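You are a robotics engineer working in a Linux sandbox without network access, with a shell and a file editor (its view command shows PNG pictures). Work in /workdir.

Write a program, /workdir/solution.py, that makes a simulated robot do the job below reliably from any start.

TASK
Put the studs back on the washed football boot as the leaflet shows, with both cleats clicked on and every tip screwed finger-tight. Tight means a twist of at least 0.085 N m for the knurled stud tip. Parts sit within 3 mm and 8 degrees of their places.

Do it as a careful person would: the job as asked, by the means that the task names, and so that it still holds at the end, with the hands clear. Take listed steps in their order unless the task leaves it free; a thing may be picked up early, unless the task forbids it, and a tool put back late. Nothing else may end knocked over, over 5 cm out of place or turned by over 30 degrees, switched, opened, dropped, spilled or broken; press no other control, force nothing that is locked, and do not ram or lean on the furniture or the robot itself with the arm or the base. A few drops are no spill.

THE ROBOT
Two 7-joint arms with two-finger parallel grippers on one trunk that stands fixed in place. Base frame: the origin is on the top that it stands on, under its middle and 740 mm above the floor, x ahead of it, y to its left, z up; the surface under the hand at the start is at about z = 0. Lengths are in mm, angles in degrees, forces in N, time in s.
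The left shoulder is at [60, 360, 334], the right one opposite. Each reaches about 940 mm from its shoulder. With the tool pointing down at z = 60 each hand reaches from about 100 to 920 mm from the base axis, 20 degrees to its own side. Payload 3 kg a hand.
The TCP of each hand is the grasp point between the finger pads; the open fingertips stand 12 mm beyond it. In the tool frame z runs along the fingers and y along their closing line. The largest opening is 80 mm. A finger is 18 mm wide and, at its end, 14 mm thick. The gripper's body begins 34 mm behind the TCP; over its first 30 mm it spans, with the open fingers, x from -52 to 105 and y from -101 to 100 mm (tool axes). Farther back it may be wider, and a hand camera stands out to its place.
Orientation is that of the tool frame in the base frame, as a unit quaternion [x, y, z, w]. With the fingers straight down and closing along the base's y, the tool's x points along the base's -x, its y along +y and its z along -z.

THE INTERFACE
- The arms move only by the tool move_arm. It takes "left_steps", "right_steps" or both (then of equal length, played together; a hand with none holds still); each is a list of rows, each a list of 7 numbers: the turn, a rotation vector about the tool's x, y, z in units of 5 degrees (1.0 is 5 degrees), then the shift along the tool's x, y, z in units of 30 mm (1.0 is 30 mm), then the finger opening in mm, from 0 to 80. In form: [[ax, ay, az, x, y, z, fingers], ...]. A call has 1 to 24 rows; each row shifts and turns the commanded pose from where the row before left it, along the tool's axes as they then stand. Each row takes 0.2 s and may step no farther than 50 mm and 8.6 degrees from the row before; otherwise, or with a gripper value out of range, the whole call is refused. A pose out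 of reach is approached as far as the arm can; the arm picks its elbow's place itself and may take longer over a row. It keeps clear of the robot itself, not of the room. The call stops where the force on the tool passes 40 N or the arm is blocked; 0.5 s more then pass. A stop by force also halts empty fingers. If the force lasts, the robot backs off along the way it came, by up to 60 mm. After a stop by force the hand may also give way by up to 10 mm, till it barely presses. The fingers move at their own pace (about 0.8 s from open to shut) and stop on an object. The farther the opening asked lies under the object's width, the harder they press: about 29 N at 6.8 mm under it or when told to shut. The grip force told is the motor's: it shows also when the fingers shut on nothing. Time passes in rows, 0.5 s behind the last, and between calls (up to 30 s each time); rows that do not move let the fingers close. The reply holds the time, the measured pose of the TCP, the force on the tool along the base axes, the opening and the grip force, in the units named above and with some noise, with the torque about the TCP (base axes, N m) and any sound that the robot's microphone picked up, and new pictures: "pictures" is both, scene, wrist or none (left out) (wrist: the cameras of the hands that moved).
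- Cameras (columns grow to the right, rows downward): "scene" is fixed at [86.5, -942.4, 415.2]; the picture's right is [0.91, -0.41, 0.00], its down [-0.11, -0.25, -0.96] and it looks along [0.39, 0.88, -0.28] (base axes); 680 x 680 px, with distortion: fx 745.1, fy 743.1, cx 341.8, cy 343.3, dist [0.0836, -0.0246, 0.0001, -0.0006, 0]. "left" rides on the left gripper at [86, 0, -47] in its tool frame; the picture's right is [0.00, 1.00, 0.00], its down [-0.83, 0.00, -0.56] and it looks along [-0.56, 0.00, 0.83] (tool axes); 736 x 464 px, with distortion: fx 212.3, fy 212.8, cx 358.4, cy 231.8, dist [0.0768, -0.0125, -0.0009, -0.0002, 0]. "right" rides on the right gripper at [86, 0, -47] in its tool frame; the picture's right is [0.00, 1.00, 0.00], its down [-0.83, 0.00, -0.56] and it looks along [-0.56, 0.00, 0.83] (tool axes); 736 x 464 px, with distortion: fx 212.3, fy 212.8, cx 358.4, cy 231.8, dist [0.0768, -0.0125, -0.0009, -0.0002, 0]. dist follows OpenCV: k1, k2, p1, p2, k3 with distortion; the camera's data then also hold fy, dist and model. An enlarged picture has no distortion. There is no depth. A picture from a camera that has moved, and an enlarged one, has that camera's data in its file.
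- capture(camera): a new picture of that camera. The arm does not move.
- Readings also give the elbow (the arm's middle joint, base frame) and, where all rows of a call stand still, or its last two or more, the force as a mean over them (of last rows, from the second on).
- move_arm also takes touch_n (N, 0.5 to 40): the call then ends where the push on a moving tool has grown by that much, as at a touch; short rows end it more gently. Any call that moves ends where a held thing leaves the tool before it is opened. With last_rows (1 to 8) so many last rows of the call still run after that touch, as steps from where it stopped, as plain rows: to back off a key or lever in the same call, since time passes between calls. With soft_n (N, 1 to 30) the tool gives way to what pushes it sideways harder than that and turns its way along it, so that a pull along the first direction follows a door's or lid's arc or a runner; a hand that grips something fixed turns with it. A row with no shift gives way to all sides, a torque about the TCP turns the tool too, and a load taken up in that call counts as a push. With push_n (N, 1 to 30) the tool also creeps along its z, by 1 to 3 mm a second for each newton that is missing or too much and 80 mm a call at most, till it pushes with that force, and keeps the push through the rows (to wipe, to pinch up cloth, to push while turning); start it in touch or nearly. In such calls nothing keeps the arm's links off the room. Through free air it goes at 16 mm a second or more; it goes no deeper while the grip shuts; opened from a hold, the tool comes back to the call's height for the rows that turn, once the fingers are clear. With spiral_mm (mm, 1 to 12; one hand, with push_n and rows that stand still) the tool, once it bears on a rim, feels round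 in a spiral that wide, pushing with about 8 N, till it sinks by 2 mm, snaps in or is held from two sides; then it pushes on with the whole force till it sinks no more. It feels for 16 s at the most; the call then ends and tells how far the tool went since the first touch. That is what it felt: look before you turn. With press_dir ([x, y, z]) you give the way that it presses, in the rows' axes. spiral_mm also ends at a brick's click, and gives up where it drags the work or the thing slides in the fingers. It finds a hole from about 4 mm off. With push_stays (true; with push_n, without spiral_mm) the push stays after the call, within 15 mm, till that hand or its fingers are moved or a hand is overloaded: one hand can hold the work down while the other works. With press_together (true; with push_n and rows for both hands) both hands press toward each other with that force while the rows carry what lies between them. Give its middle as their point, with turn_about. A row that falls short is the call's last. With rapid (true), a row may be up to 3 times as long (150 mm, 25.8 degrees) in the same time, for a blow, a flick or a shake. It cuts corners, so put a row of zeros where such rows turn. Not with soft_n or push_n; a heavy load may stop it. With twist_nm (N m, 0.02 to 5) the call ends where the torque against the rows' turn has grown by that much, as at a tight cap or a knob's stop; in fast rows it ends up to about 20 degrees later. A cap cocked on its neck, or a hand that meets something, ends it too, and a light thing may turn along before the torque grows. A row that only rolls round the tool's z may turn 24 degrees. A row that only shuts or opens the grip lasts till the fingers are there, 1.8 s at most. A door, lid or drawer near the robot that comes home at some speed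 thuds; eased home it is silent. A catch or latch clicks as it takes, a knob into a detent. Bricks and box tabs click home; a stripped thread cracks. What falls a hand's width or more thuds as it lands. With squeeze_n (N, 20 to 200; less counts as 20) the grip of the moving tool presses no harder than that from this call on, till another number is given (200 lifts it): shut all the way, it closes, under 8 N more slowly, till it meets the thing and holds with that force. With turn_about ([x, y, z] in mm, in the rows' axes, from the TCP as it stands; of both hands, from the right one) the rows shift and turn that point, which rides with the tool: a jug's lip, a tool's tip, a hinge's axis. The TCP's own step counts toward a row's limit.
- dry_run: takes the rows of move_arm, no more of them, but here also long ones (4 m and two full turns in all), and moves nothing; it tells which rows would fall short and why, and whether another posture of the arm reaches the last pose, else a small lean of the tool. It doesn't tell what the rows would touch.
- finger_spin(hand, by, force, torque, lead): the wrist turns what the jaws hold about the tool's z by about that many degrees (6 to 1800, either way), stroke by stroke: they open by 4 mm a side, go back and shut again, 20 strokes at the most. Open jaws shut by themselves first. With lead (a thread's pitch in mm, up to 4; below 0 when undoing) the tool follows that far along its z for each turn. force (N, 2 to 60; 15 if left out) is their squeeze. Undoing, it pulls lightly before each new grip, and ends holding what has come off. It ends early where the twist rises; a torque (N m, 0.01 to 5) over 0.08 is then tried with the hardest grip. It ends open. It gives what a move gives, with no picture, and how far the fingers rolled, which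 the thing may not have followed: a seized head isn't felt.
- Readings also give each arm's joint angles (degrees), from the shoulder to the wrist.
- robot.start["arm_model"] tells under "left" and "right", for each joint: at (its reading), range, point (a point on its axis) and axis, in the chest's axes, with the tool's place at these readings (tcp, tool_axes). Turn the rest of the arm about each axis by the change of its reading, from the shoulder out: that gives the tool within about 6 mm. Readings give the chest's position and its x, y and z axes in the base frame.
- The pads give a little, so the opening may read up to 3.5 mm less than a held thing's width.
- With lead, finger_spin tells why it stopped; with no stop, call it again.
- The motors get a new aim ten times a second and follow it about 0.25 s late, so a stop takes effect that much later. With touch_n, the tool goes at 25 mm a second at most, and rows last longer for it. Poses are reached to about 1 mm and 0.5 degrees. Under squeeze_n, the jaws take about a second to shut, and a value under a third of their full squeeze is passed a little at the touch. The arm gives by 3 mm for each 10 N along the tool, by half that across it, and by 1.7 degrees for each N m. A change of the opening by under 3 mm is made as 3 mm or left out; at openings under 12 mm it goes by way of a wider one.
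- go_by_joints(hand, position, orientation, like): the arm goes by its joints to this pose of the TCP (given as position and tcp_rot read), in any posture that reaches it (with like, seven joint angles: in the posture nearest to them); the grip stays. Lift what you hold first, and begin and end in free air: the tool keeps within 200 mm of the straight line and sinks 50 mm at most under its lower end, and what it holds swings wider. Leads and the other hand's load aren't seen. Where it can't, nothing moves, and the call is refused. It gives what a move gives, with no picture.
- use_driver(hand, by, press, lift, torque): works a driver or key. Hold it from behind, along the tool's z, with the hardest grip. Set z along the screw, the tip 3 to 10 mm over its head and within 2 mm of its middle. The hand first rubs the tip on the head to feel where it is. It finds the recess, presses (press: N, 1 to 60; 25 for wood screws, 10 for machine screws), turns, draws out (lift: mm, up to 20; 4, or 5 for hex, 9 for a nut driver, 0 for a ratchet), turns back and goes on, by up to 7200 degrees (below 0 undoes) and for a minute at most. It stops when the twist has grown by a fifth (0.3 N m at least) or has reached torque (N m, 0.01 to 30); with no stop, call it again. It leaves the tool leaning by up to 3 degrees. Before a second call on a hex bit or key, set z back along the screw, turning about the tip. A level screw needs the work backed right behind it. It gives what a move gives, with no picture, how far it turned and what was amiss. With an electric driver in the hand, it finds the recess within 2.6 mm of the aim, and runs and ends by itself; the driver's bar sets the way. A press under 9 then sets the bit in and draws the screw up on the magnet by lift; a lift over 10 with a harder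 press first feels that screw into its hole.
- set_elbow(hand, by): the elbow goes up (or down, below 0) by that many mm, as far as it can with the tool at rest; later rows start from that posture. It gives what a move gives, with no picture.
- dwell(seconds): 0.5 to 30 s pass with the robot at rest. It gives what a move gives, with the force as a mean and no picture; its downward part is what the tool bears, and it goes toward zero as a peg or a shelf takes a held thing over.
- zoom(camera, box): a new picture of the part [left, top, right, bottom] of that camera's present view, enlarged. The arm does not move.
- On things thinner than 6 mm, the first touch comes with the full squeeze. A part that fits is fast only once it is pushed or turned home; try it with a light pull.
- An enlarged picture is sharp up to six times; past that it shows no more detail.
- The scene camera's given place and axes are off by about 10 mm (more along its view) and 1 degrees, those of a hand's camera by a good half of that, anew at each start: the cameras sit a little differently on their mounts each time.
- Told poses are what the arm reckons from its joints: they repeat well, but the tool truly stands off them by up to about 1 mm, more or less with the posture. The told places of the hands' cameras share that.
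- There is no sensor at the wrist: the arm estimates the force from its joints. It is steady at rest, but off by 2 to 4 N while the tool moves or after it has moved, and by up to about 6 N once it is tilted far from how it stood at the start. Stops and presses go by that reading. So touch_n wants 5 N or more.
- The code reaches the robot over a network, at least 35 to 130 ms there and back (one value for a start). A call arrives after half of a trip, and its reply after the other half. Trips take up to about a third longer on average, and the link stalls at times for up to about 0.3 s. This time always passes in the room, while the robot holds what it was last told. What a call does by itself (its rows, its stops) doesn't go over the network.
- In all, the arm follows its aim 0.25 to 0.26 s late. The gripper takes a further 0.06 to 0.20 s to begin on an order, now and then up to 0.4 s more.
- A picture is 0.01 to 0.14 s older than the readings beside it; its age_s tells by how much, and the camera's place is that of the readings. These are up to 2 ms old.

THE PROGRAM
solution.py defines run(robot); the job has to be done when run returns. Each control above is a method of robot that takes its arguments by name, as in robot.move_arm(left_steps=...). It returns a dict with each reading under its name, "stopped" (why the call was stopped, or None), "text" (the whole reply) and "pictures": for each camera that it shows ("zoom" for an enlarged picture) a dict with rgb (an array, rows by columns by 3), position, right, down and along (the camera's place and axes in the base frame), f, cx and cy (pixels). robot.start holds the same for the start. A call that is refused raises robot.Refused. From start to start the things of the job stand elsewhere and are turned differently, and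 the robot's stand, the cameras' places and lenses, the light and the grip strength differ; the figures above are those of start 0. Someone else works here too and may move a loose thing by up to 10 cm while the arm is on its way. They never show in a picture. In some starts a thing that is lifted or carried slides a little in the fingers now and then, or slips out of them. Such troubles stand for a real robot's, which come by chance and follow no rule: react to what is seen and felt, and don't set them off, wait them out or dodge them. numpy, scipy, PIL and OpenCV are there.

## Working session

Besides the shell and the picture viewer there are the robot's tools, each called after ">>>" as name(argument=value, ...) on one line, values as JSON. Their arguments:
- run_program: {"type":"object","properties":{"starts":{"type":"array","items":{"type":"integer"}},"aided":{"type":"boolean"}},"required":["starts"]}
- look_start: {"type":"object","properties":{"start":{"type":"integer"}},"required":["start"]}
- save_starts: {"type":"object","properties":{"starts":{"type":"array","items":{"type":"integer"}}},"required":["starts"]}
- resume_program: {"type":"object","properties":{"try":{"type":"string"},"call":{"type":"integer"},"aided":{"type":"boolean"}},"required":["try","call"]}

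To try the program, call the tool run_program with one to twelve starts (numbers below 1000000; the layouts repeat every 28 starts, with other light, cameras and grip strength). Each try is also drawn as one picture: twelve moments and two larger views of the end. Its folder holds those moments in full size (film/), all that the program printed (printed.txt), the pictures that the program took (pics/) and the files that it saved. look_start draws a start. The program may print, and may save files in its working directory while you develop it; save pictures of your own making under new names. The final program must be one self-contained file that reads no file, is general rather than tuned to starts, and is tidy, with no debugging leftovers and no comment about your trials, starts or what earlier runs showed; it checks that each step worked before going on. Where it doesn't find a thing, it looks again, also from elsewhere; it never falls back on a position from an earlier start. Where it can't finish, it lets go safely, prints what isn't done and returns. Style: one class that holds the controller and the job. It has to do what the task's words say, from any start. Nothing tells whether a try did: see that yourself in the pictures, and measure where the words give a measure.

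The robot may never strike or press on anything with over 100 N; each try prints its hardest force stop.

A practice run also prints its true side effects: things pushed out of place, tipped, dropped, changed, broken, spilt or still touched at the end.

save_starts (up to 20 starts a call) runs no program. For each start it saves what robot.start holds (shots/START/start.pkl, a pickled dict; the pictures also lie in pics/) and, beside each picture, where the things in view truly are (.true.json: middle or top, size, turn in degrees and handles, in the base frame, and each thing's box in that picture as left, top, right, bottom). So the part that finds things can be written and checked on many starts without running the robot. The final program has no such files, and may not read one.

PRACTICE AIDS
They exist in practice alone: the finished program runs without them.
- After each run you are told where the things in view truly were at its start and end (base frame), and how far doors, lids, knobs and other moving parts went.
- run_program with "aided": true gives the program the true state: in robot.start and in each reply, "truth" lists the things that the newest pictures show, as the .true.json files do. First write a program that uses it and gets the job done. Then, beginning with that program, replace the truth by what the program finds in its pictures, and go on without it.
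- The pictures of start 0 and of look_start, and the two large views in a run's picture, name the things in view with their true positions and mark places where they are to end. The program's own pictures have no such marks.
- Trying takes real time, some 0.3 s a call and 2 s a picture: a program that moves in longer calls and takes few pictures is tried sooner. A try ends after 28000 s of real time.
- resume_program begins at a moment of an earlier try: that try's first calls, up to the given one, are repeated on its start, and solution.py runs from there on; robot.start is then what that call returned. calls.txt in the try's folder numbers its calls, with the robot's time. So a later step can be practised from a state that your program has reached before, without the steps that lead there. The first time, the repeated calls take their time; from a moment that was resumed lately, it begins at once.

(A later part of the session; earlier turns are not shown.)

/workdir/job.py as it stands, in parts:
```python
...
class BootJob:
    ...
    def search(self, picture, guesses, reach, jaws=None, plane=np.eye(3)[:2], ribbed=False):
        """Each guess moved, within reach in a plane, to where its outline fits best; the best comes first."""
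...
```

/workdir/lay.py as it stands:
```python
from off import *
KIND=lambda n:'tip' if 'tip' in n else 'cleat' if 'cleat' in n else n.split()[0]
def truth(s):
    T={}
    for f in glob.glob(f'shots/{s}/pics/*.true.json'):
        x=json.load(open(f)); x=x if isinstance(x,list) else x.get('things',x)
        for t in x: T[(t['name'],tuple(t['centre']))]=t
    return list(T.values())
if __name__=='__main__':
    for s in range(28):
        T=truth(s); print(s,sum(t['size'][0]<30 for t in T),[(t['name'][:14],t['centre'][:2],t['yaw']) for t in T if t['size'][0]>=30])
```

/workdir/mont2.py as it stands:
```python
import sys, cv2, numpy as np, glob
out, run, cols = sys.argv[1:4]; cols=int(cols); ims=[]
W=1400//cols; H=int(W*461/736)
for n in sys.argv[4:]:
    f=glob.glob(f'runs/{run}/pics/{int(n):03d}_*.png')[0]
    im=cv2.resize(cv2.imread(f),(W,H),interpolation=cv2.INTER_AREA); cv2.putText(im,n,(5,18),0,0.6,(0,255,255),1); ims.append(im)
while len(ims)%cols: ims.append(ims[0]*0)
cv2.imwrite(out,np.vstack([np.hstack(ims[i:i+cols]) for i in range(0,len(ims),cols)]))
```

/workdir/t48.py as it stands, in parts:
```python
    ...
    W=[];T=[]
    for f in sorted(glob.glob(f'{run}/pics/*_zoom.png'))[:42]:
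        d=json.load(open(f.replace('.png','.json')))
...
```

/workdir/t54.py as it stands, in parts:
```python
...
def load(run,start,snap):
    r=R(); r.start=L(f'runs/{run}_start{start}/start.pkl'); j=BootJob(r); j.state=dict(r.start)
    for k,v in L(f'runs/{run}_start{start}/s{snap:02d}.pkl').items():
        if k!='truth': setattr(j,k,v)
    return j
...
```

View /tmp/a.png

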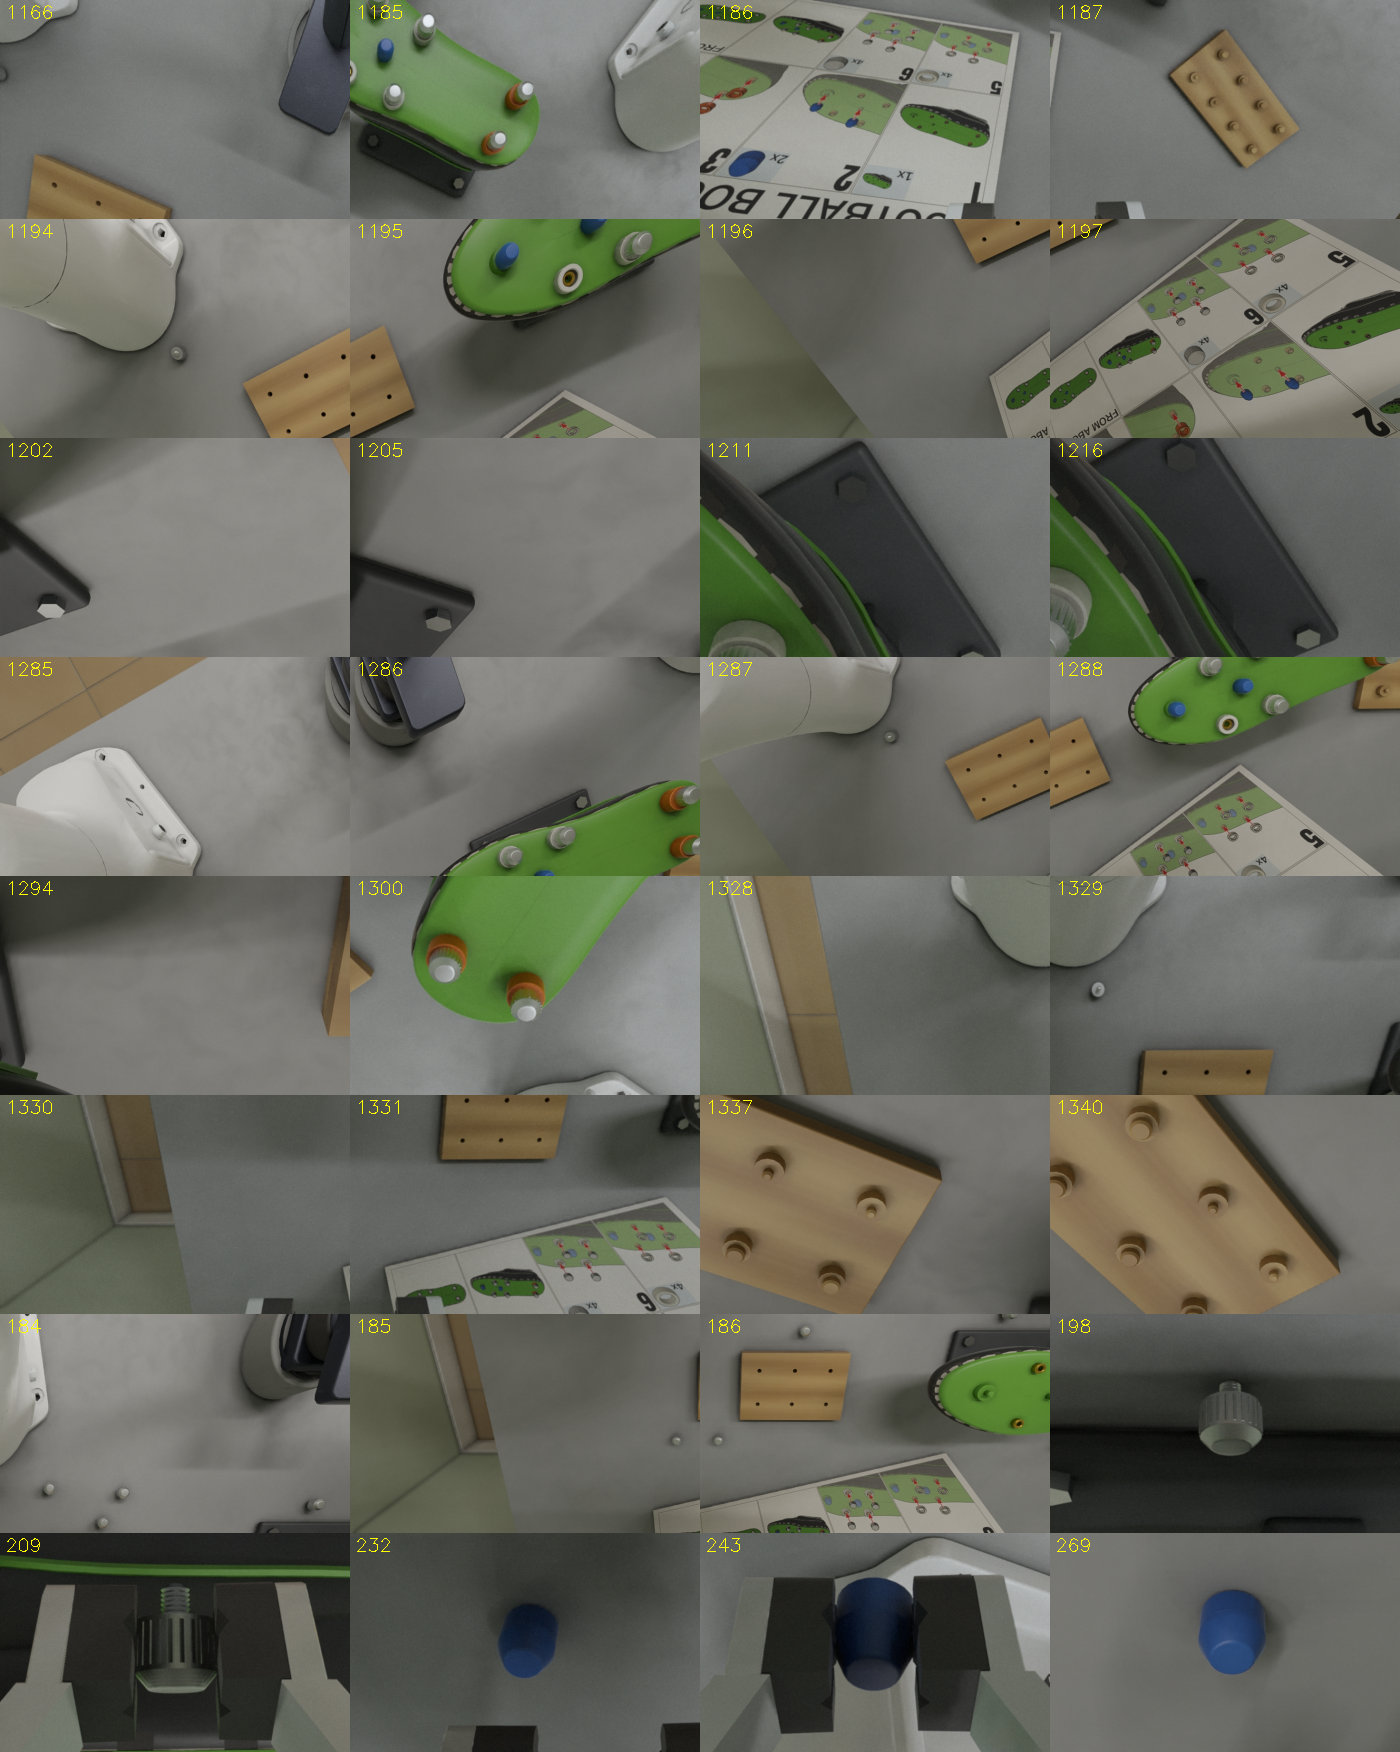

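```bash
cd /workdir && cat > /tmp/px.py <<'E'
import json, sys, numpy as np
def px(run, n, u, v, z, W=350):
    d=json.load(open(f'/workdir/runs/{run}/pics/{n:03d}_zoom.json')); s=736/W
    ray=np.array(d['along'])+np.array(d['right'])*(u*s-d['cx'])/d['f']+np.array(d['down'])*(v*s-d['cy'])/d['f']
    p=np.array(d['position']); q=p+ray*(z-p[2])/ray[2]; return q.round(1), np.hypot(q[0]-60,abs(q[1])-360).round(1)
print(px('054_start197',1194,177,353-219,7), px('054_start197',1287,890-700,736-657,7), px('054_start197',1329,1098-1050,989-876,7))
E
python /tmp/px.py; ls runs/054_start197/pics/ | grep png | sort -n | sed 's/_zoom.png//' | tr '\n' ' ' | cut -c150-330; sed -n '150,185p' runs/054_start197/calls.txt | awk '{printf "%s:%s:%s ", $1,$2,substr($4,1,4)}'; echo;  ls runs/054_start198/pics/ | grep png | sort -n | sed 's/_zoom.png//' | tr '\n' ' '
```

```text
(array([ 153.7, -333.9,    7. ]), np.float64(97.3)) (array([ 156. , -334.1,    7. ]), np.float64(99.4)) (array([ 162.2, -335.7,    7. ]), np.float64(105.0))
68 069 070 071 079 080 081 082 088 089 090 091 097 098 100 101 108 115 123 126 131 138 145 149 156 166 183 184 185 186 198 209 232 243 269 284 285 310 323 324 326 327 331 336 347 36
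150:248.5:go_b 151:250.7:go_b 152:253.3:go_b 153:255.2:go_b 154:256.3:dwel 155:256.4:zoom 156:256.5:zoom 157:256.6:zoom 158:256.7:zoom 159:288.9:move 160:291.0:go_b 161:322.6:move 162:325.2:go_b 163:327.0:go_b 164:329.6:go_b 165:331.9:go_b 166:334.3:go_b 167:338.3:move 168:338.4:zoom 169:341.8:move 170:342.6:move 171:343.6:move 172:344.4:move 173:345.4:move 174:346.2:move 175:347.4:move 176:348.2:move 177:349.6:move 178:349.7:zoom 179:353.7:go_b 180:355.4:go_b 181:357.9:go_b 182:360.7:go_b 183:363.5:go_b 184:366.8:go_b 185:367.6:move 
000_left.png 000_right.png 000_scene.png 006_left.png 007 008 011 012 016 017 021 022 027 028 036_right.png 037 038 041 042 046 047 050 051 056 057 065 066 067 068 076 077 078 079 084 085 086 087 092 093 094 095 103 109 113 120 127 135 142 146 154 161 162 163 164 171 175 188 199 220 235 236 270 280 297 312 313 343 358 359 379 392 393 414 430 431 476 486 506 522 523 570 584 585 607 622 623 645 659 660 680 693 694 714 724 738 752 753 799 809 825 837 838 892 902 920 936 937 943_left.png 944 965 966 967 968 974 990 991 996_left.png 997 1018 1019 1020 1021 1027 1043 1044 1049_left.png 1050 1072 1073 1074 1075 1082 1098 1099 1104_left.png 1105 1124 1125 1126 1127 1133 1149 1150 1155_left.png 1156 1176 1177 1178 1179 1185 1201 1202 1207_left.png 1208 1229 1230 1231 1232 1238 1253 1254 1260_left.png 1261 1282 1283 1284 1285 1291 1306 1307 1412 1422 1434 1449 1450 
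```

```bash
cd /workdir && python mont2.py /tmp/a.png 054_start198 4 838 936 937 944 974 991 997 1027 1044 1099 1150 1202 1254 1307 1412 1450 && python mont2.py /tmp/b.png 054_start197 4 145 149 156 166 && python -c "
import cv2,numpy as np
cv2.imwrite('/tmp/a.png',np.vstack([cv2.imread('/tmp/a.png'),cv2.imread('/tmp/b.png')]))"; ls runs/054_start198/pics/ | grep png | sort -n | sed 's/_zoom.png//' | tail -25 | tr '\n' ' '
```

```text
1201 1202 1207_left.png 1208 1229 1230 1231 1232 1238 1253 1254 1260_left.png 1261 1282 1283 1284 1285 1291 1306 1307 1412 1422 1434 1449 1450 
```

View /tmp/a.png

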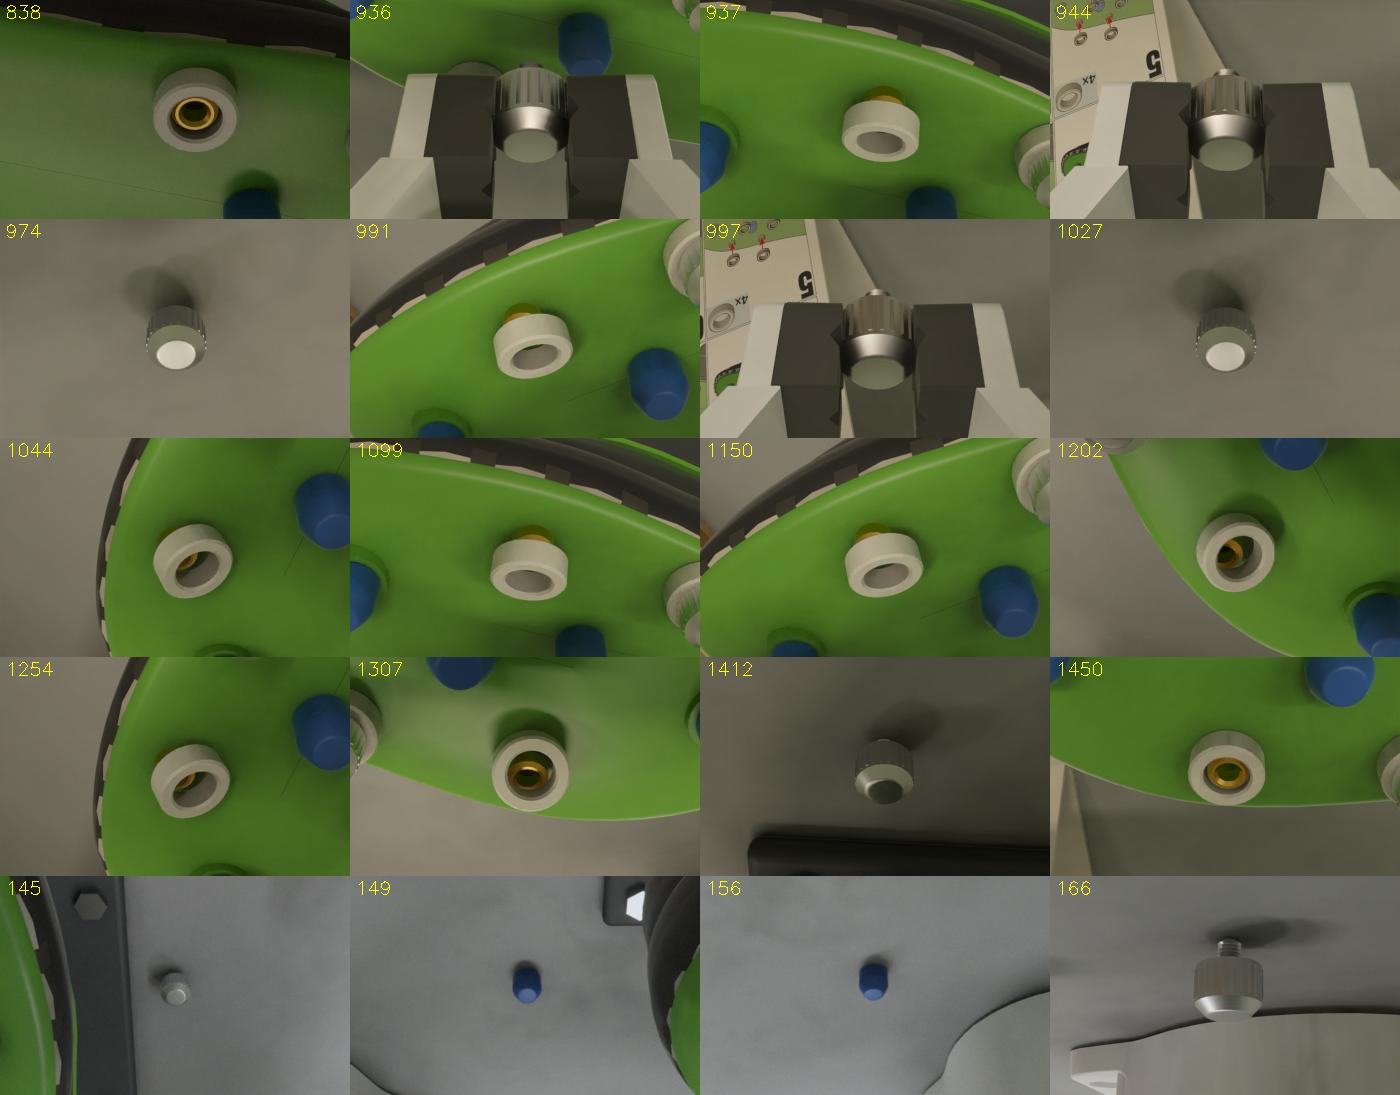

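```bash
cd /workdir && cat > t80.py <<'E'
import sys, glob, re
for d in sorted(glob.glob(f'runs/{sys.argv[1]}_start*')):
    C=[l.split() for l in open(d+'/calls.txt')]
    T=[float(c[1]) for c in C]; N=[c[3] for c in C]
    out=[]
    for i,n in enumerate(N):
        if n=='finger_spin' and N[i-1]!='finger_spin':
            j=i
            while N[j]!='zoom': j-=1
            dt=[T[k]-T[k-1] for k in range(j+1,min(j+12,i))]
            k=i
            while N[k]=='finger_spin': k+=1
            out.append(f"  c{j+1}: "+' '.join(f'{x:.1f}' for x in dt)+f' | n{i-j} spins '+' '.join(f'{T[m]-T[m-1]:.0f}' for m in range(i,k)))
    print(d); print('\n'.join(out))
E
python t80.py 054
```

```text
runs/054_start197
  c617: 0.8 1.2 1.0 1.2 1.0 1.5 1.3 1.4 0.8 2.7 1.1 | n29 spins 21 26
  c676: 0.8 1.2 1.2 1.0 1.0 1.9 0.8 2.7 1.6 2.6 0.8 | n32 spins 20 26
  c882: 0.8 1.2 1.0 1.0 1.0 1.9 1.2 1.3 0.9 2.5 1.3 | n36 spins 21 28
  c976: 0.8 1.2 1.0 1.0 1.0 1.9 0.9 2.6 1.6 2.7 0.8 | n33 spins 21 26
  c1063: 0.9 1.1 1.2 1.0 1.0 2.1 0.8 2.5 1.2 2.6 1.0 | n28 spins 20 26
runs/054_start198
  c386: 0.7 1.2 1.1 1.0 0.7 2.0 0.7 2.6 0.9 2.5 0.8 | n30 spins 20 24
  c473: 0.7 1.2 0.9 0.9 1.0 1.7 0.8 2.5 1.6 2.5 0.8 | n33 spins 20 25
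  c696: 0.8 1.1 1.2 0.9 1.0 1.4 0.7 2.6 1.8 2.5 0.7 | n35 spins 20 25
  c779: 0.7 1.2 0.9 1.0 0.9 1.8 1.2 1.2 0.7 2.8 1.5 | n37 spins 21 24
  c1239: 0.8 1.1 1.0 0.9 0.9 2.1 0.8 1.4 1.1 1.4 0.7 | n91 spins 30 25
  c1380: 0.8 1.1 0.9 1.0 0.9 2.2 0.8 2.5 1.2 2.5 0.8 | n34 spins 20 25
runs/054_start203
  c373: 0.8 1.3 1.0 0.9 1.0 2.0 0.7 2.7 1.1 2.5 0.8 | n36 spins 20 25
  c436: 0.8 1.1 1.0 1.0 0.9 2.0 0.7 2.6 1.1 2.6 0.7 | n36 spins 20 25
  c638: 0.8 1.2 1.1 1.2 0.9 1.9 0.7 2.6 1.1 2.6 0.7 | n35 spins 20 25
  c728: 0.7 1.2 1.2 0.9 1.0 2.1 0.7 2.6 1.2 2.5 0.8 | n39 spins 20 26
  c860: 0.8 1.2 0.9 1.0 0.9 1.7 0.8 2.5 1.2 2.6 0.7 | n37 spins 20 25
  c955: 0.9 1.2 1.1 1.0 0.9 1.9 0.8 2.7 1.6 2.5 0.8 | n32 spins 22 25
runs/054_start205
  c345: 0.8 1.1 1.2 0.9 1.0 2.2 0.7 2.6 1.6 2.5 0.8 | n31 spins 20 25
  c402: 0.7 1.2 1.2 0.9 1.0 2.0 0.8 2.6 1.6 2.5 0.8 | n36 spins 20 25
  c627: 0.8 1.2 0.9 1.0 1.0 2.0 0.8 2.6 1.6 2.5 0.8 | n31 spins 21 26
  c687: 0.8 1.1 1.2 1.0 0.9 2.0 0.7 2.6 1.1 2.6 0.8 | n37 spins 21 25
  c773: 0.8 1.2 1.1 1.0 1.0 1.8 0.8 2.5 1.2 2.6 0.7 | n32 spins 20 24
  c865: 0.8 1.2 1.2 0.9 1.0 2.4 0.7 2.6 1.6 2.5 0.8 | n32 spins 20 27
runs/054_start206
  c459: 0.8 1.3 1.2 1.1 1.0 2.2 0.8 2.6 1.3 2.6 0.9 | n33 spins 20 25
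  c548: 0.8 1.3 1.2 1.1 1.0 1.9 1.5 1.5 0.9 2.6 1.3 | n36 spins 21 24
  c870: 0.8 1.3 1.0 1.0 1.1 1.9 1.2 1.3 0.9 2.6 1.7 | n35 spins 55 25 24 27 26
  c919: 1.6 1.0 3.0 0.8 1.2 1.3 1.0 1.1 0.8 | n10 spins 18
  c1010: 0.8 1.2 1.3 1.0 1.1 2.1 0.9 2.6 1.3 2.6 0.8 | n33 spins 21 27
  c1126: 0.8 1.3 1.2 1.1 1.0 1.5 0.9 2.6 1.2 2.7 0.8 | n36 spins 19 25
  c1253: 0.9 1.2 1.3 1.0 1.1 1.6 1.5 1.4 0.8 2.7 1.2 | n33 spins 21 26
runs/054_start209
  c286: 1.0 1.2 0.9 1.0 1.0 1.9 0.8 2.6 1.2 2.6 0.8 | n29 spins 22 26
  c344: 0.8 1.1 1.2 1.0 1.0 1.9 0.8 2.5 1.2 2.6 0.8 | n31 spins 20 26
  c566: 0.7 1.2 1.0 1.0 1.0 1.8 0.8 2.6 1.2 2.5 0.8 | n31 spins 20 26
  c722: 0.9 1.1 1.2 1.0 1.0 2.0 1.0 2.6 1.6 2.6 0.7 | n28 spins 20 26
  c802: 0.7 1.2 1.0 1.0 1.0 2.0 0.8 2.8 1.7 2.5 0.8 | n33 spins 20 27
  c913: 5.7 2.0 1.2 0.8 1.0 2.8 0.7 1.4 1.0 1.0 1.0 | n13 spins 21 30 38 28
runs/054_start210
  c427: 0.9 1.2 1.3 1.0 0.9 2.1 0.8 2.6 1.3 2.6 0.9 | n36 spins 20 25
  c492: 0.9 1.2 1.0 1.3 1.0 1.8 0.8 2.7 1.2 2.6 0.9 | n35 spins 20 25
  c709: 0.9 1.2 1.2 1.1 1.0 1.9 1.2 1.3 1.0 2.7 1.2 | n35 spins 20 26
  c799: 0.8 1.3 1.2 1.0 1.1 1.9 0.8 2.8 1.6 2.7 0.8 | n33 spins 21 25
  c888: 0.8 1.3 1.0 1.1 1.0 2.4 0.8 2.6 1.2 2.7 0.8 | n33 spins 20 26
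  c1449: 0.8 1.3 1.2 1.0 1.0 2.0 0.9 2.6 1.7 2.7 0.9 | n36 spins 20 25
runs/054_start214
  c399: 0.8 1.2 0.9 1.0 1.0 1.9 0.8 2.6 1.2 2.5 0.8 | n36 spins 21 26
  c460: 0.8 1.1 1.2 0.9 1.0 2.1 0.8 2.6 1.5 2.6 0.7 | n33 spins 20 25
  c666: 0.8 1.1 1.0 0.9 1.0 2.0 0.8 2.6 1.1 2.6 0.8 | n32 spins 20 26
  c753: 0.8 1.2 0.9 1.2 0.9 2.0 0.7 2.6 1.2 2.5 0.8 | n32 spins 20 26
  c837: 0.8 1.1 1.2 1.0 0.9 2.0 0.8 2.6 1.1 2.6 0.8 | n31 spins 20 26
  c921: 0.8 1.4 0.9 1.2 1.0 2.3 0.7 2.6 1.6 2.6 0.7 | n36 spins 20 26
runs/054_start219
  c403: 0.8 1.1 1.2 1.0 1.1 1.7 0.8 2.6 1.2 2.5 0.8 | n34 spins 21 24
  c495: 0.8 1.2 1.0 0.9 1.0 1.9 0.8 2.6 1.2 2.5 0.8 | n33 spins 20 25
  c803: 0.8 1.2 0.9 1.0 1.0 1.3 1.3 1.3 0.8 2.6 1.1 | n29 spins 21 25
  c885: 0.8 1.1 1.2 1.0 0.9 1.7 1.4 1.4 0.8 2.6 1.2 | n38 spins 20 26
  c980: 0.8 1.3 1.2 0.9 1.1 2.0 0.8 2.5 1.6 2.6 0.8 | n31 spins 20 24
  c1066: 0.8 1.1 1.2 1.0 0.9 1.9 0.8 2.6 1.1 2.6 0.8 | n34 spins 21 25
runs/054_start221
  c530: 0.8 1.2 1.2 1.0 1.0 1.9 0.8 2.6 1.2 2.7 0.9 | n31 spins 20 24
  c587: 0.9 1.2 1.0 1.2 1.0 1.9 0.8 2.7 1.6 2.6 0.8 | n34 spins 21 24
  c1044: 0.8 1.2 1.2 1.0 1.0 2.1 0.8 2.6 1.2 2.6 0.8 | n36 spins 20 25
  c1131: 0.9 1.2 1.0 1.0 1.0 2.1 0.8 2.6 1.7 2.6 0.8 | n35 spins 22 26
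  c1251: 0.9 1.2 1.0 1.0 1.0 2.2 0.8 1.2 1.7 1.2 0.8 | n123 spins 30 16
runs/054_start222
  c432: 0.9 1.2 1.2 1.1 1.0 2.1 0.8 2.8 1.2 2.6 0.9 | n37 spins 21 24
  c497: 0.8 1.2 1.3 1.0 1.1 2.2 0.8 2.6 1.2 2.7 0.8 | n31 spins 21 24
  c720: 0.8 1.3 1.2 1.0 1.1 1.6 0.9 2.6 1.2 2.7 0.8 | n35 spins 21 35
  c885: 0.9 1.2 1.2 1.1 1.0 2.1 0.9 2.2 1.2 2.3 0.8 | n41 spins 21 25
  c1151: 0.8 1.3 1.2 1.0 1.1 1.7 0.8 2.6 1.7 2.6 0.9 | n31 spins 20 26
  c1309: 0.9 1.2 1.1 1.0 1.0 2.4 0.9 2.6 1.2 2.7 1.0 | n34 spins 21 25
runs/054_start223
  c367: 0.8 1.2 1.2 0.9 1.0 2.0 0.8 2.7 1.2 2.6 0.8 | n39 spins 21 26
  c435: 0.8 1.1 1.0 1.0 1.0 2.0 0.8 2.6 1.1 2.6 0.8 | n33 spins 20 25
  c659: 1.0 1.2 1.2 1.0 0.9 2.0 0.8 2.6 1.6 2.6 0.8 | n37 spins 21 24
  c744: 0.8 1.2 1.1 1.0 1.0 2.0 0.7 2.6 1.6 2.6 0.7 | n30 spins 20 26
  c824: 0.8 1.1 1.2 1.0 1.0 2.0 0.8 2.5 1.6 2.6 0.8 | n34 spins 21 26
  c977: 0.8 1.1 1.2 1.0 1.0 2.4 0.7 2.2 1.0 2.2 0.8 | n44 spins 20 24
```

```bash
cd /workdir && grep -h "offer" runs/053_start*/log.txt | grep -v RAISED | awk '{print}' | sed 's/  */ /g' | grep "w12\.[0-9] " | sed 's/.*F\[/F[/' | cut -c1-90 | awk 'NR%1==0' | head -100; diff v/job_047.py v/job_053.py
```

```text
F[0.6 0.9 1.8] w12.8 g43.8 sunk3.3 held[ 0.2 -0.1 6.6] 
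F[0.7 1. 1.2] w12.4 g43.1 sunk3.2 held[ 0.4 -0.1 6. ] 
F[0.3 1.4 0.2] w12.6 g43.0 sunk0.0 held[ 0.3 -0. 10.6] 
F[-0.7 -0.8 2. ] w12.6 g43.4 sunk0.7 held[-0.2 -0.4 10.4] 
F[ 1.6 -2.5 3. ] w12.6 g42.9 sunk0.4 held[ 0.3 -0.5 10.9] 
F[-0.4 -0.3 2.2] w12.2 g42.9 sunk0.7 held[-0.3 -0.3 10.6] 
F[0.3 1.6 3.1] w12.6 g43.1 sunk0.9 held[-0.5 -0. 11.3] 
F[ 1.9 -0.2 1.7] w12.6 g43.0 sunk1.0 held[ 0.2 -0.3 10.6] 
F[ 1.2 -0.1 -0.2] w12.8 g22.7 sunk-0.5 held[-0.4 0.9 6.8] 
F[ 0.3 -0.1 1.6] w12.4 g35.5 sunk-0.5 held[-0.3 0. 6.5] 
F[-0.4 0. 0.3] w12.6 g35.4 sunk0.2 held[ 0.3 -0.2 10.7] 
F[-0.6 1.1 0.1] w12.6 g35.0 sunk0.7 held[ 0.2 -0.5 10.6] 
F[-0.5 0.7 0.5] w12.6 g34.8 sunk0.7 held[ 0.1 0. 11. ] 
F[2.1 0.7 2.2] w12.6 g34.7 sunk0.8 held[ 0.9 -0.2 10.6] 
F[3.5 0.7 1.6] w12.6 g34.6 sunk0.7 held[-0.2 -0.6 11.3] 
F[1.9 2.6 1. ] w12.6 g35.3 sunk1.1 held[-0.4 0.1 10.8] 
F[-0.6 1.1 2.3] w12.9 g40.8 sunk2.7 held[0.1 0.5 6.6] 
F[-0.7 1.1 1.2] w12.2 g41.1 sunk3.6 held[-0.5 -0.4 6.7] 
F[-0.9 1.8 0.5] w12.6 g40.6 sunk0.8 held[-0. -0.5 10.7] 
F[0.6 0.8 2. ] w12.6 g41.1 sunk0.2 held[-1.2 0.6 11.3] 
F[-0.2 2.7 0.9] w12.6 g41.5 sunk1.0 held[-0.4 -0.1 12. ] 
F[ 0.1 -0.2 3. ] w12.6 g41.2 sunk0.1 held[-0.1 0.5 11. ] 
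F[0.2 1.7 1.1] w12.6 g41.4 sunk1.1 held[-0.5 -0.1 10.1] 
F[-0.4 0. -0.2] w12.6 g41.0 sunk1.5 held[ 0.9 -0.1 10.2] 
F[0. 0.5 2.3] w12.8 g25.5 sunk3.2 held[ 0.1 -0. 6.5] 
F[-0.1 -0.7 1.8] w12.8 g26.3 sunk-0.7 held[1.1 0.1 9.9] 
F[0.8 0. 2.8] w12.8 g25.9 sunk1.2 held[-0.7 0.2 10.9] 
F[-1.4 1.1 1.1] w12.8 g26.1 sunk0.2 held[ 0.2 -0.1 11.1] 
F[-0.7 0.8 1.6] w12.8 g26.2 sunk0.2 held[-0.6 -0.1 10.5] 
F[-1.6 0.5 2.2] w12.8 g25.7 sunk0.8 held[ 0.2 0.6 11. ] 
F[-1.2 0.3 1.5] w12.6 g26.2 sunk-0.7 held[ 0.4 -0.1 10.4] 
F[ 0.1 -1.1 -0.4] w12.8 g25.1 sunk3.0 held[ 1. -0.4 6.6] 
F[-0.6 -1.7 3. ] w12.5 g24.8 sunk0.8 held[-0. 0.9 11.3] 
F[ 0.7 -1.4 0.4] w12.5 g24.7 sunk0.6 held[ 1. 0.1 11.3] 
F[-0.9 -0.4 0. ] w12.5 g25.2 sunk-0.1 held[ 0. -0.2 11.6] 
F[-0.3 1.2 0.6] w12.6 g30.8 sunk3.0 held[-0.1 0.4 6.2] 
F[-0.3 0.3 2.6] w12.6 g30.5 sunk3.0 held[-0.3 -0.4 6.8] 
F[-0.7 0.7 0.6] w12.9 g30.9 sunk0.1 held[ 0.3 0.3 10.6] 
F[0.9 1.1 1.5] w12.3 g30.5 sunk0.4 held[-0.1 0.4 11.1] 
F[-0.4 0.6 -0.3] w12.9 g31.3 sunk1.2 held[ 0.2 0.1 10.8] 
F[-0.5 0.6 0.8] w12.9 g31.1 sunk0.6 held[-0.3 0.7 10.8] 
F[ 1.2 -0.5 0.6] w12.3 g31.3 sunk0.8 held[ 0.2 0.2 11. ] 
F[ 0.6 -0.5 1.7] w12.9 g31.2 sunk0.7 held[-0.2 0.5 10.9] 
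F[ 0.8 -1.9 -3.1] w12.6 g29.2 sunk3.0 held[0.5 0.1 6.7] 
F[-0.3 0.6 0.8] w12.9 g28.8 sunk3.3 held[0.3 0.9 6.3] 
F[0.6 1.5 0.9] w12.9 g28.8 sunk0.4 held[ 0.5 0.7 10.1] 
F[-0.3 -0.4 0.5] w12.6 g29.6 sunk0.4 held[ 0. 0.5 10.3] 
F[ 0.4 -0.1 1.4] w12.9 g29.0 sunk-1.0 held[ 0.3 0.5 10.4] 
F[-0.9 -1.7 -0.2] w12.9 g29.0 sunk0.5 held[ 0.3 -0.2 10.8] 
F[-0.3 -1.3 -1.4] w12.9 g29.2 sunk1.0 held[ 0.1 -0.2 11. ] 
F[-3.4 -1.2 -2.3] w12.9 g29.2 sunk0.9 held[ 0.5 -0.1 10.7] 
F[ 0.7 0.2 -0.2] w12.6 g29.9 sunk0.2 held[ 0.7 -0.3 6.6] 
F[ 0.1 -0.7 0.1] w12.8 g29.4 sunk3.5 held[ 0.6 -0.1 6.6] 
F[ 1.6 0.3 -0.3] w12.8 g30.2 sunk0.6 held[ 0.4 -0.3 10.6] 
F[-0.1 -0.8 0.3] w12.4 g30.7 sunk0.2 held[ 0.3 0.2 10.6] 
F[-0.8 -1.9 -0.1] w12.8 g29.3 sunk0.5 held[-0.2 0.1 10.6] 
F[-0.2 -1.1 0.7] w12.8 g29.5 sunk-0.1 held[ 0.2 0.3 11.2] 
F[-0.3 -0.9 0. ] w12.8 g29.9 sunk0.4 held[ 0.1 0. 10.2] 
F[ 0.3 -2.2 1.1] w12.8 g30.0 sunk-0.3 held[ 0.7 0.2 10.7] 
F[ 0.4 -1.3 2. ] w12.4 g23.3 sunk3.3 held[-0.1 -0.7 6.7] 
F[ 0.5 0.1 -0.8] w12.8 g23.3 sunk-0.2 held[-0.1 -0.2 11.6] 
F[ 0.2 -1.9 1.4] w12.5 g32.1 sunk3.3 held[ 0.3 -0.4 7. ] 
F[1.1 0.6 0.7] w12.8 g32.7 sunk0.4 held[-0.3 -0.6 7.2] 
F[-0.8 -0.7 2. ] w12.8 g31.4 sunk0.2 held[-0.6 0.7 10.9] 
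F[ 1.7 -1.9 1.7] w12.8 g32.2 sunk0.1 held[-0.3 -0. 11. ] 
F[ 1.1 -2.1 -0.6] w12.8 g31.9 sunk0.4 held[-0.1 -0.4 10.9] 
F[ 1.6 -0.3 2. ] w12.8 g32.4 sunk-0.5 held[ 0.4 -0.3 11.3] 
F[ 0.6 -0.9 1.2] w12.8 g32.0 sunk0.2 held[ 0.4 -0.4 10.4] 
F[ 1. -4.7 0.3] w12.5 g32.5 sunk0.5 held[ 0.7 -0.2 10.3] 
F[ 0.3 0.4 -1.2] w12.9 g33.3 sunk-0.5 held[-0. -0.4 6.6] 
F[0. 0.8 1.8] w12.5 g33.1 sunk-0.4 held[0.5 0.3 6.5] 
F[-0.2 -0.3 1.8] w12.9 g32.9 sunk0.2 held[-0.1 0.1 10.9] 
F[-0.3 0.3 1.6] w12.9 g33.3 sunk0.3 held[-0.1 0.2 10.5] 
F[0.2 0. 2.3] w12.9 g33.1 sunk0.0 held[ 0.5 0.3 10.4] 
F[ 0.1 -0.1 2.4] w12.9 g32.9 sunk-1.1 held[-0.6 -0. 10.3] 
F[-0.4 1.3 0.9] w12.9 g32.8 sunk-0.8 held[ 0.1 -0.4 10.8] 
F[-0.3 0. 2. ] w12.9 g33.0 sunk0.6 held[-0.2 0.2 9.6] 
970a971,978
>     def stands_alone(self, picture, slopes, part):
>         """Whether a part lies on the bare table and shows edges where nothing around it does."""
>         steepness = np.linalg.norm(np.concatenate(slopes, axis=-1), axis=-1)
>         offsets = np.stack(np.indices(steepness.shape)[::-1], axis=-1) - self.project(picture, part["at"])
>         radius = np.linalg.norm(offsets, axis=-1) / self.scale_at(picture, part["at"])
>         within, around = steepness[radius < 9], steepness[abs(radius - 19) < 5]
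>         return not self.ground(part["at"]) and np.percentile(within, 75) > 1.5 * np.percentile(around, 97)
> 
1211c1219,1220
<         if best is None or credit(best) + self.all_round(picture, slopes, best) < 0.76 or self.is_fixture(best["at"]):
---
>         evidence = best and credit(best) + self.all_round(picture, slopes, best)
>         if not best or evidence + 0.25 * self.stands_alone(picture, slopes, best) < 0.76 or self.is_fixture(best["at"]):
1684c1693
<             if self.sunk(hand, seat) < -1.2:
---
>             if self.sunk(hand, seat) < 0:
```

```bash
cd /workdir && sed -n '132,154p' runs/054_start197/calls.txt | awk '{printf "%s:%s:%s ", $1,$2,substr($4,1,4)}'; echo; cat > t81.py <<'E'
import glob, re
for d in sorted(glob.glob('runs/04[2367]_start*')+glob.glob('runs/053_start*')):
    L=open(d+'/log.txt').read().split('\n')
    for i,l in enumerate(L):
        if 'slipped out' in l and not 'slipped out' in L[i-1]:
            j=i
            while j>0 and ' examine ' not in L[j]: j-=1
            m=re.search(r'-> \((\w+) \[([^\]]*)\]',L[j]); p=re.search(r' p\[([^\]]*)\]',l)
            k=max(x for x in range(j,i) if 'descend' in L[x] or x==j)
            print(d[5:8],d[14:],m and m[1][:3],m and ' '.join(f'{float(x):.0f}' for x in m[2].split()),'|',l.split()[1],int(l.split()[0])-int(L[k].split()[0]),'s',p and ' '.join(f'{float(x):.0f}' for x in p[1].split()))
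E
python t81.py
```

```text
132:221.6:move 133:224.5:go_b 134:227.3:go_b 135:229.3:go_b 136:231.2:go_b 137:232.5:go_b 138:233.7:move 139:233.8:zoom 140:237.1:move 141:237.9:move 142:238.7:move 143:239.7:move 144:240.5:move 145:241.3:move 146:242.6:move 147:243.4:move 148:244.0:move 149:246.2:go_b 150:248.5:go_b 151:250.7:go_b 152:253.3:go_b 153:255.2:go_b 154:256.3:dwel 
042 63 cle 414 26 7 | travel 13 s 202 15 201
042 65 whi 347 210 20 | travel 9 s 461 86 237
042 65 tip 480 48 8 | travel 7 s 388 -21 270
042 69 ora 262 226 21 | leave 3 s 263 225 44
042 81 tip 321 -188 8 | travel 25 s 383 -0 266
043 107 whi 441 19 4 | travel 10 s 409 -33 118
043 108 tip 482 24 7 | travel 7 s 515 -10 91
043 109 cle 143 10 7 | travel 6 s 357 104 63
043 109 tip 400 12 8 | travel 10 s 366 -21 116
043 109 tip 442 6 8 | travel 14 s 319 -99 247
043 109 tip 440 8 8 | leave 3 s 440 8 68
043 93 tip 201 -164 8 | leave 5 s 319 45 218
046 113 tip 167 83 8 | put_aside 20 s 512 254 26
046 113 cle 208 338 7 | put_aside 22 s 314 -387 33
046 113 whi 334 328 20 | travel 9 s 319 192 189
046 113 tip 149 -262 8 | travel 9 s 175 -234 173
046 122 tip 157 -8 8 | travel 9 s 179 56 168
046 122 tip 164 -6 7 | put_aside 11 s 161 -12 70
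046 122 tip 359 -163 26 | travel 11 s 370 22 268
046 122 tip 160 -130 8 | leave 4 s 160 -131 70
046 130 tip 277 -219 8 | travel 7 s 507 -75 572
047 136 whi 479 32 4 | travel 9 s 350 -74 216
047 141 ora 355 374 21 | leave 3 s 355 374 80
047 141 ora 375 419 21 | travel 12 s 574 311 251
047 141 whi 420 399 20 | travel 9 s 385 167 160
047 142 tip 481 -20 8 | travel 6 s 427 -2 175
047 142 whi 385 224 20 | leave 3 s 385 224 79
047 158 tip 519 113 8 | travel 6 s 525 106 244
047 158 tip 414 -300 8 | travel 7 s 414 -212 165
047 158 tip 401 -95 8 | leave 4 s 424 -83 169
053 168 whi 279 247 20 | leave 3 s 279 248 80
053 168 whi 278 297 20 | travel 16 s 399 -5 175
053 168 tip 230 -172 8 | travel 16 s 429 144 175
053 172 cle 357 -37 7 | put_aside 16 s 166 -154 45
053 180 tip 162 -248 8 | travel 11 s 367 -64 149
053 180 tip 399 20 7 | travel 13 s 485 -36 240
```

```bash
cd /workdir && ls runs/054_start221/pics/ | grep png | sort -n | sed 's/_zoom.png//' | tr '\n' ' ' | cut -c150-1300; echo; echo; ls runs/054_start210/pics/ | grep png | sort -n | sed 's/_zoom.png//' | tr '\n' ' ' | cut -c380-1700; cat mock.py | head -120; cat t54.py
```

```text
 060 061 065 066 070 071 079 080 081 082 089 090 091 092 100 101 102 103 110 111 112 113 118 121 130 134 139 146 157 165 168 178 186 187 188 189 196 205 226 227 228 229 233 242 250 251 252 253 261 271 290 301 312 329 346 347 383 393 414 428 429 461 476 477 499 509 529 542 543 563 579 580 625 638 639 687 700 701 702 703 711 721 740 755 756 775 789 790 791 792 797 807 825 840 841 862 873 890 905 906 928 938 957 972 973 994 1004 1024 1037 1038 1039 1040 1045 1049 1059 1069 1089 1106 1107 1155 1166 1179 1195 1196 1244 1254 1273 1283 1302 1317 1318 1455 1456 1457 1458 1463 1464 1465 1466 1471 1472 1473 1474 1480 1481 1482 1483 1489 1493 1496 1499 1502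 1505 1509 1514 1517 1520 1523 1528 1531 1538 1539 1540 1541 1547 1548 1549 1550 1556 1557 1558 1559 1565 1566 1567 1568 1574 1581 1582 1583 1584 1590 1591 1592 1593 1599 1600 1601 1602 1606 1607 1608 1609 1616 1617 1618 1619 1625 1626 1627 1628 1633 1634 1635 1636 1642 1643 1644 1645 1651 1655 1659 1662 1665 1668 1671 1674 1679 1682 1685 1688 1693 1696 1702 1703 1704 1705 1711 1712 1713 1714 1721 1722 1723 1724 1730 1731 1732 1733 1739 1744 1748 1754 1761 1762 1763 1764 1770 1771 1772 1773 1


 608 622 623 642 656 657 678 692 693 712 726 727 749 765 766 813 823 842 857 858 905 915 932 949 950 993 994 995 996 1002 1003 1004 1005 1008 1009 1010 1011 1014 1015 1016 1017 1023 1026 1029 1033 1036 1039 1043 1046 1049 1052 1055 1058 1065 1066 1067 1068 1074 1075 1076 1077 1083 1084 1085 1086 1092 1093 1094 1095 1100 1106 1107 1108 1109 1115 1116 1117 1118 1125 1126 1127 1128 1132 1133 1134 1135 1139 1145 1146 1147 1148 1154 1155 1156 1157 1160 1161 1162 1163 1166 1167 1168 1169 1175 1182 1185 1188 1192 1195 1198 1202 1205 1208 1211 1214 1217 1223 1224 1225 1226 1232 1233 1234 1235 1241 1242 1243 1244 1250 1251 1252 1253 1259 1265 1266 1267 1268 1274 1275 1276 1277 1283 1284 1285 1286 1290 1291 1292 1293 1297 1303 1309 1310 1311 1312 1319 1320 1321 1322 1325 1326 1327 1328 1331 1332 1333 1334 1341 1349 1352 1355 1359 1362 1365 1369 1372 1375 1378 1381 1384 1391 1392 1393 1394 1400 1401 1402 1403 1409 1410 1411 1412 1418 1419 1420 1421 1426 1432 1433 1434 1435 1441 1442 1443 1444 1450 1451 1452 1453 1457 1458 1459 1460 1464 1473 1483 1505 1518 1519 
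import sys,os
os.environ['OMP_NUM_THREADS']=os.environ['OPENBLAS_NUM_THREADS']='1'
from off import *
from lay import KIND
DB=L('db.pkl')
class Mock(BootJob):
    def __init__(s,n,verbose=False):
        r=R(); r.start=L(f'shots/{n}/start.pkl'); super().__init__(r); d=DB[n]; s.verbose=verbose
        s.state=dict(r.start); s.boot=d['boot'].copy(); s.leaflet=d['leaflet']; s.boards=dict(d['boards']); s.sole={h:np.r_[s.boot,0] for h in HANDS}
        s.world=[]; s.notes=[]; s.picks=0; s.nlegs=0
        for t in d['parts']:
            tilt=min((0,51,90,135,180),key=lambda a:abs(a-t['tilt'])); h=HEAD.get((n,tilt),t['yaw'])
            p=s.resting(KIND(t['name']),np.array(t['centre']),s.turn(2,h)@s.turn(1,tilt)@UP)
            s.world.append({**p,'merit':1.5})
        s.grip=dict.fromkeys(HANDS); s.seen=0
        for h in HANDS: s.setq(h,PARKED.copy())
    def setq(s,h,q):
        _,_,tcp,axes=s.links(h,q); s.state.update({f'{h}_joint angles':q.copy(),f'{h}_position':tcp[0],f'{h}_tcp_rot':Rotation.from_matrix(axes[6][0]).as_quat()})
    def get_bearings(s,h): pass
    def survey(s,spots):
        s.nsurvey=getattr(s,'nsurvey',0)+1
        if s.nsurvey>6: raise RuntimeError('NOPLAN many surveys '+' '.join(f"{p['kind'][0]}{(p['at']-s.boot)[:2].round()}/{s.tilt_of(p)}" for p in s.loose))
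        for spot in spots:
            if not any(s.look_down(h,np.r_[spot[:2],0],(400,440)) for h in s.handiest(np.r_[spot[:2],0])): s.notes.append('nolook')
        new=[{**s.resting(p['kind'],p['at'],UP),'merit':1.5} for p in s.world if s.boot_distance(p['at'][None]+110*UP)[0]>0 and all(np.linalg.norm(p['at']-k['at'])>12 for k in s.loose)]
        s.loose+=new
        for part in sorted(new,key=lambda p:p['at'][1]):
            if s.ground(part['at'])!=PINS[0,2]: s.inspect(part)
    def inspect(s,part):
        n=s.seen; t=time.process_time(); super().inspect(part); t=time.process_time()-t
        if s.seen==n: s.notes.append(f"unseen{(part['at']-s.boot)[:2].round().astype(int)}")
        if t>8: s.notes.append(f'I{t:.0f}s')
    def call(s,control,**kw):
        s.state['stopped']=None; s.state['text']=''
        if control=='go_by_joints': s.setq(kw['hand'],np.array(kw['like'])); s.nlegs+=1
        elif control=='finger_spin': s.state['stopped']='rose to the torque'
        elif control=='move_arm':
            h=[h for h in HANDS if f'{h}_steps' in kw][0]; p,a=s.pose(h); poses=[]
            for row in kw[f'{h}_steps']:
                p=p+a@row[3:6]*30; a=a@Rotation.from_rotvec(np.array(row[:3])*5,degrees=True).as_matrix(); poses.append((p,a))
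            if all(not any(r[:2]) and not any(r[3:5]) and r[2] for r in kw[f'{h}_steps']):
                q=s.joints(h); q[6]+=MIRROR[h][6]*5*sum(r[2] for r in kw[f'{h}_steps']); s.setq(h,q)
            else:
                c=s.follow(h,s.joints(h),poses)
                if len(c)<=len(poses):
                    o=s.postures(h,p,a,0)
                    if not len(o): raise RuntimeError('unreachable')
                    q=o[np.linalg.norm(o-s.joints(h),axis=1).argmin()]
                    if abs(q-s.joints(h)).max()>45: s.notes.append(f'jump{abs(q-s.joints(h)).max():.0f}')
                    s.setq(h,q)
                else: s.setq(h,c[-1])
            if row[6]==0 and s.grip[h] is None:
                near=[w for w in s.world if np.linalg.norm(w['at']-p)<20]
                if near: s.world=[w for w in s.world if w is not near[0]]; s.grip[h]=s.in_tool(near[0],p,a); s.picks+=1
            if row[6]>0 and s.grip[h] is not None:
                w=s.in_room(s.grip[h],p,a); s.grip[h]=None
                if w['at'][2]<100:
                    rests=min(SHAPES[w['kind']]['tilts'],key=lambda t:abs(t-s.tilt_of(w)))
                    s.world.append(s.resting(w['kind'],w['at'],s.turn(2,np.degrees(np.arctan2(*w['axis'][1::-1])))@s.turn(1,rests)@UP))
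            s.state[f'{h}_width']=row[6] or (SHAPES[s.grip[h]['kind']]['width'] if s.grip[h] else 12.6)
        return s.state
    def examine(s,h,part):
        s.loose=[k for k in s.loose if k is not part]; s.seen+=1
        w=[w for w in s.world if np.linalg.norm(w['at']-part['at'])<12]
        if w: s.loose=[k for k in s.loose if np.linalg.norm(k['at']-w[0]['at'])>11]+[{**w[0],'merit':2.}]; return s.loose[-1]
    def check_grip(s,h): s.held[h]={**s.grip[h],'fit':.6}; return s.held[h]
    def sight_seat(s,h,seat): return s.on_sole(h,seat)
    def wriggle(s,*a): pass
    def make_good(s,*a): return False
    def press(s,*a): s.snapped=True
    def excess(s,*a): return 0
    def pick(s,plan):
        p=plan['part']
        if plan['grip'][1:].any(): s.notes.append(f"{p['kind'][0]}{(p['at']-s.boot)[:2].round().astype(int)}{'/%d'%s.tilt_of(p) if s.tilt_of(p) else ''}:{plan['hand'][0]}{plan['grip'][1]:.0f}{'b%d'%plan['grip'][2] if plan['grip'][2] else ''}{'c%.0f'%plan['cost'] if plan['cost']>ROOMY else ''}")
        return super().pick(plan)
    def route(s,h,goal):
        t=time.process_time(); r=super().route(h,goal); t=time.process_time()-t
        if t>3 or len(r)>3: s.notes.append(f'R{len(r)}/{t:.0f}s')
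        return r
    def screw_in(s,h,seat):
        if s.inside[h]['stroke']<200: s.notes.append(f"stroke{s.inside[h]['stroke']}")
        return super().screw_in(h,seat)
HEAD={(8,90):-172,(20,90):-87,(24,90):176,(11,90):102,(5,90):173,(26,90):77,(20,135):65}
def test(n):
    j=Mock(n); t=time.process_time(); bad=[]
    import signal,traceback
    def alarm(sig,fr): raise RuntimeError('NOPLAN TIMEOUT '+'>'.join(f.name for f in traceback.extract_stack(fr) if f.filename.endswith('job.py')))
    signal.signal(signal.SIGALRM,alarm); signal.alarm(int(os.environ.get('LIM',150)))
    j.persist(j.take_stock); j.notes.append(f'stock{time.process_time()-t:.0f}s/{j.nlegs}legs/{len(j.loose)}')
    while j.pending():
        kind,seat=j.pending()[0]
        try: j.persist(j.next_step)
        except Exception as e:
            j.done[tuple(seat)]=kind
            bad.append(f'{kind}{seat[:2]}: {e}')
            if 'NOPLAN' in str(e) and kind=='tip': break
            for h in HANDS: j.held[h]=j.grip[h]=j.inside[h]=None; j.setq(h,PARKED)
    signal.alarm(0)
    return f"{n} cpu{time.process_time()-t:.0f} picks{j.picks} "+' '.join(j.notes)+(' BAD '+' | '.join(bad) if bad else '')
if __name__=='__main__':
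    from multiprocessing import Pool
    with Pool(2) as p:
        for r in p.imap_unordered(test,[int(a) for a in sys.argv[1:]] or range(28)): print(r,flush=True)
from off import *
def load(run,start,snap):
    r=R(); r.start=L(f'runs/{run}_start{start}/start.pkl'); j=BootJob(r); j.state=dict(r.start)
    for k,v in L(f'runs/{run}_start{start}/s{snap:02d}.pkl').items():
        if k!='truth': setattr(j,k,v)
    return j
def setq(s,h,q):
    q=np.array(q,float); _,_,tcp,axes=s.links(h,q); s.state.update({f'{h}_joint angles':q.copy(),f'{h}_position':tcp[0],f'{h}_tcp_rot':Rotation.from_matrix(axes[6][0]).as_quat()})
if __name__=='__main__':
    j=load('042',81,10)
    p=[p for p in j.loose if abs(p['at'][0]-121)<3][0]
    setq(j,'right',[45.5,-40.1,0.1,65.2,-0.3,89.8,-119.4]); setq(j,'left',j.parked('left',p['at'])); j.opening['right']=20.6
    t=time.time(); plans=list(j.grips(p,TILTS)); print(time.time()-t,len(plans))
    seen=set()
    for pl in plans:
        key=(pl['hand'],tuple(pl['grip'].round()))
        if key in seen: continue
        seen.add(key); h=pl['hand']
        setq(j,j.other(h),j.parked(j.other(h),p['at'])); setq(j,h,PARKED)
        t=time.time()
        try: r=len(j.route(h,pl['door']))
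        except Trouble: r=None
        print(key[0],pl['grip'].round(),round(pl['cost'],1),len(pl['places']),pl['door'].round(),j.free_air(h,pl['door'])[0].round(),r,round(time.time()-t))
```

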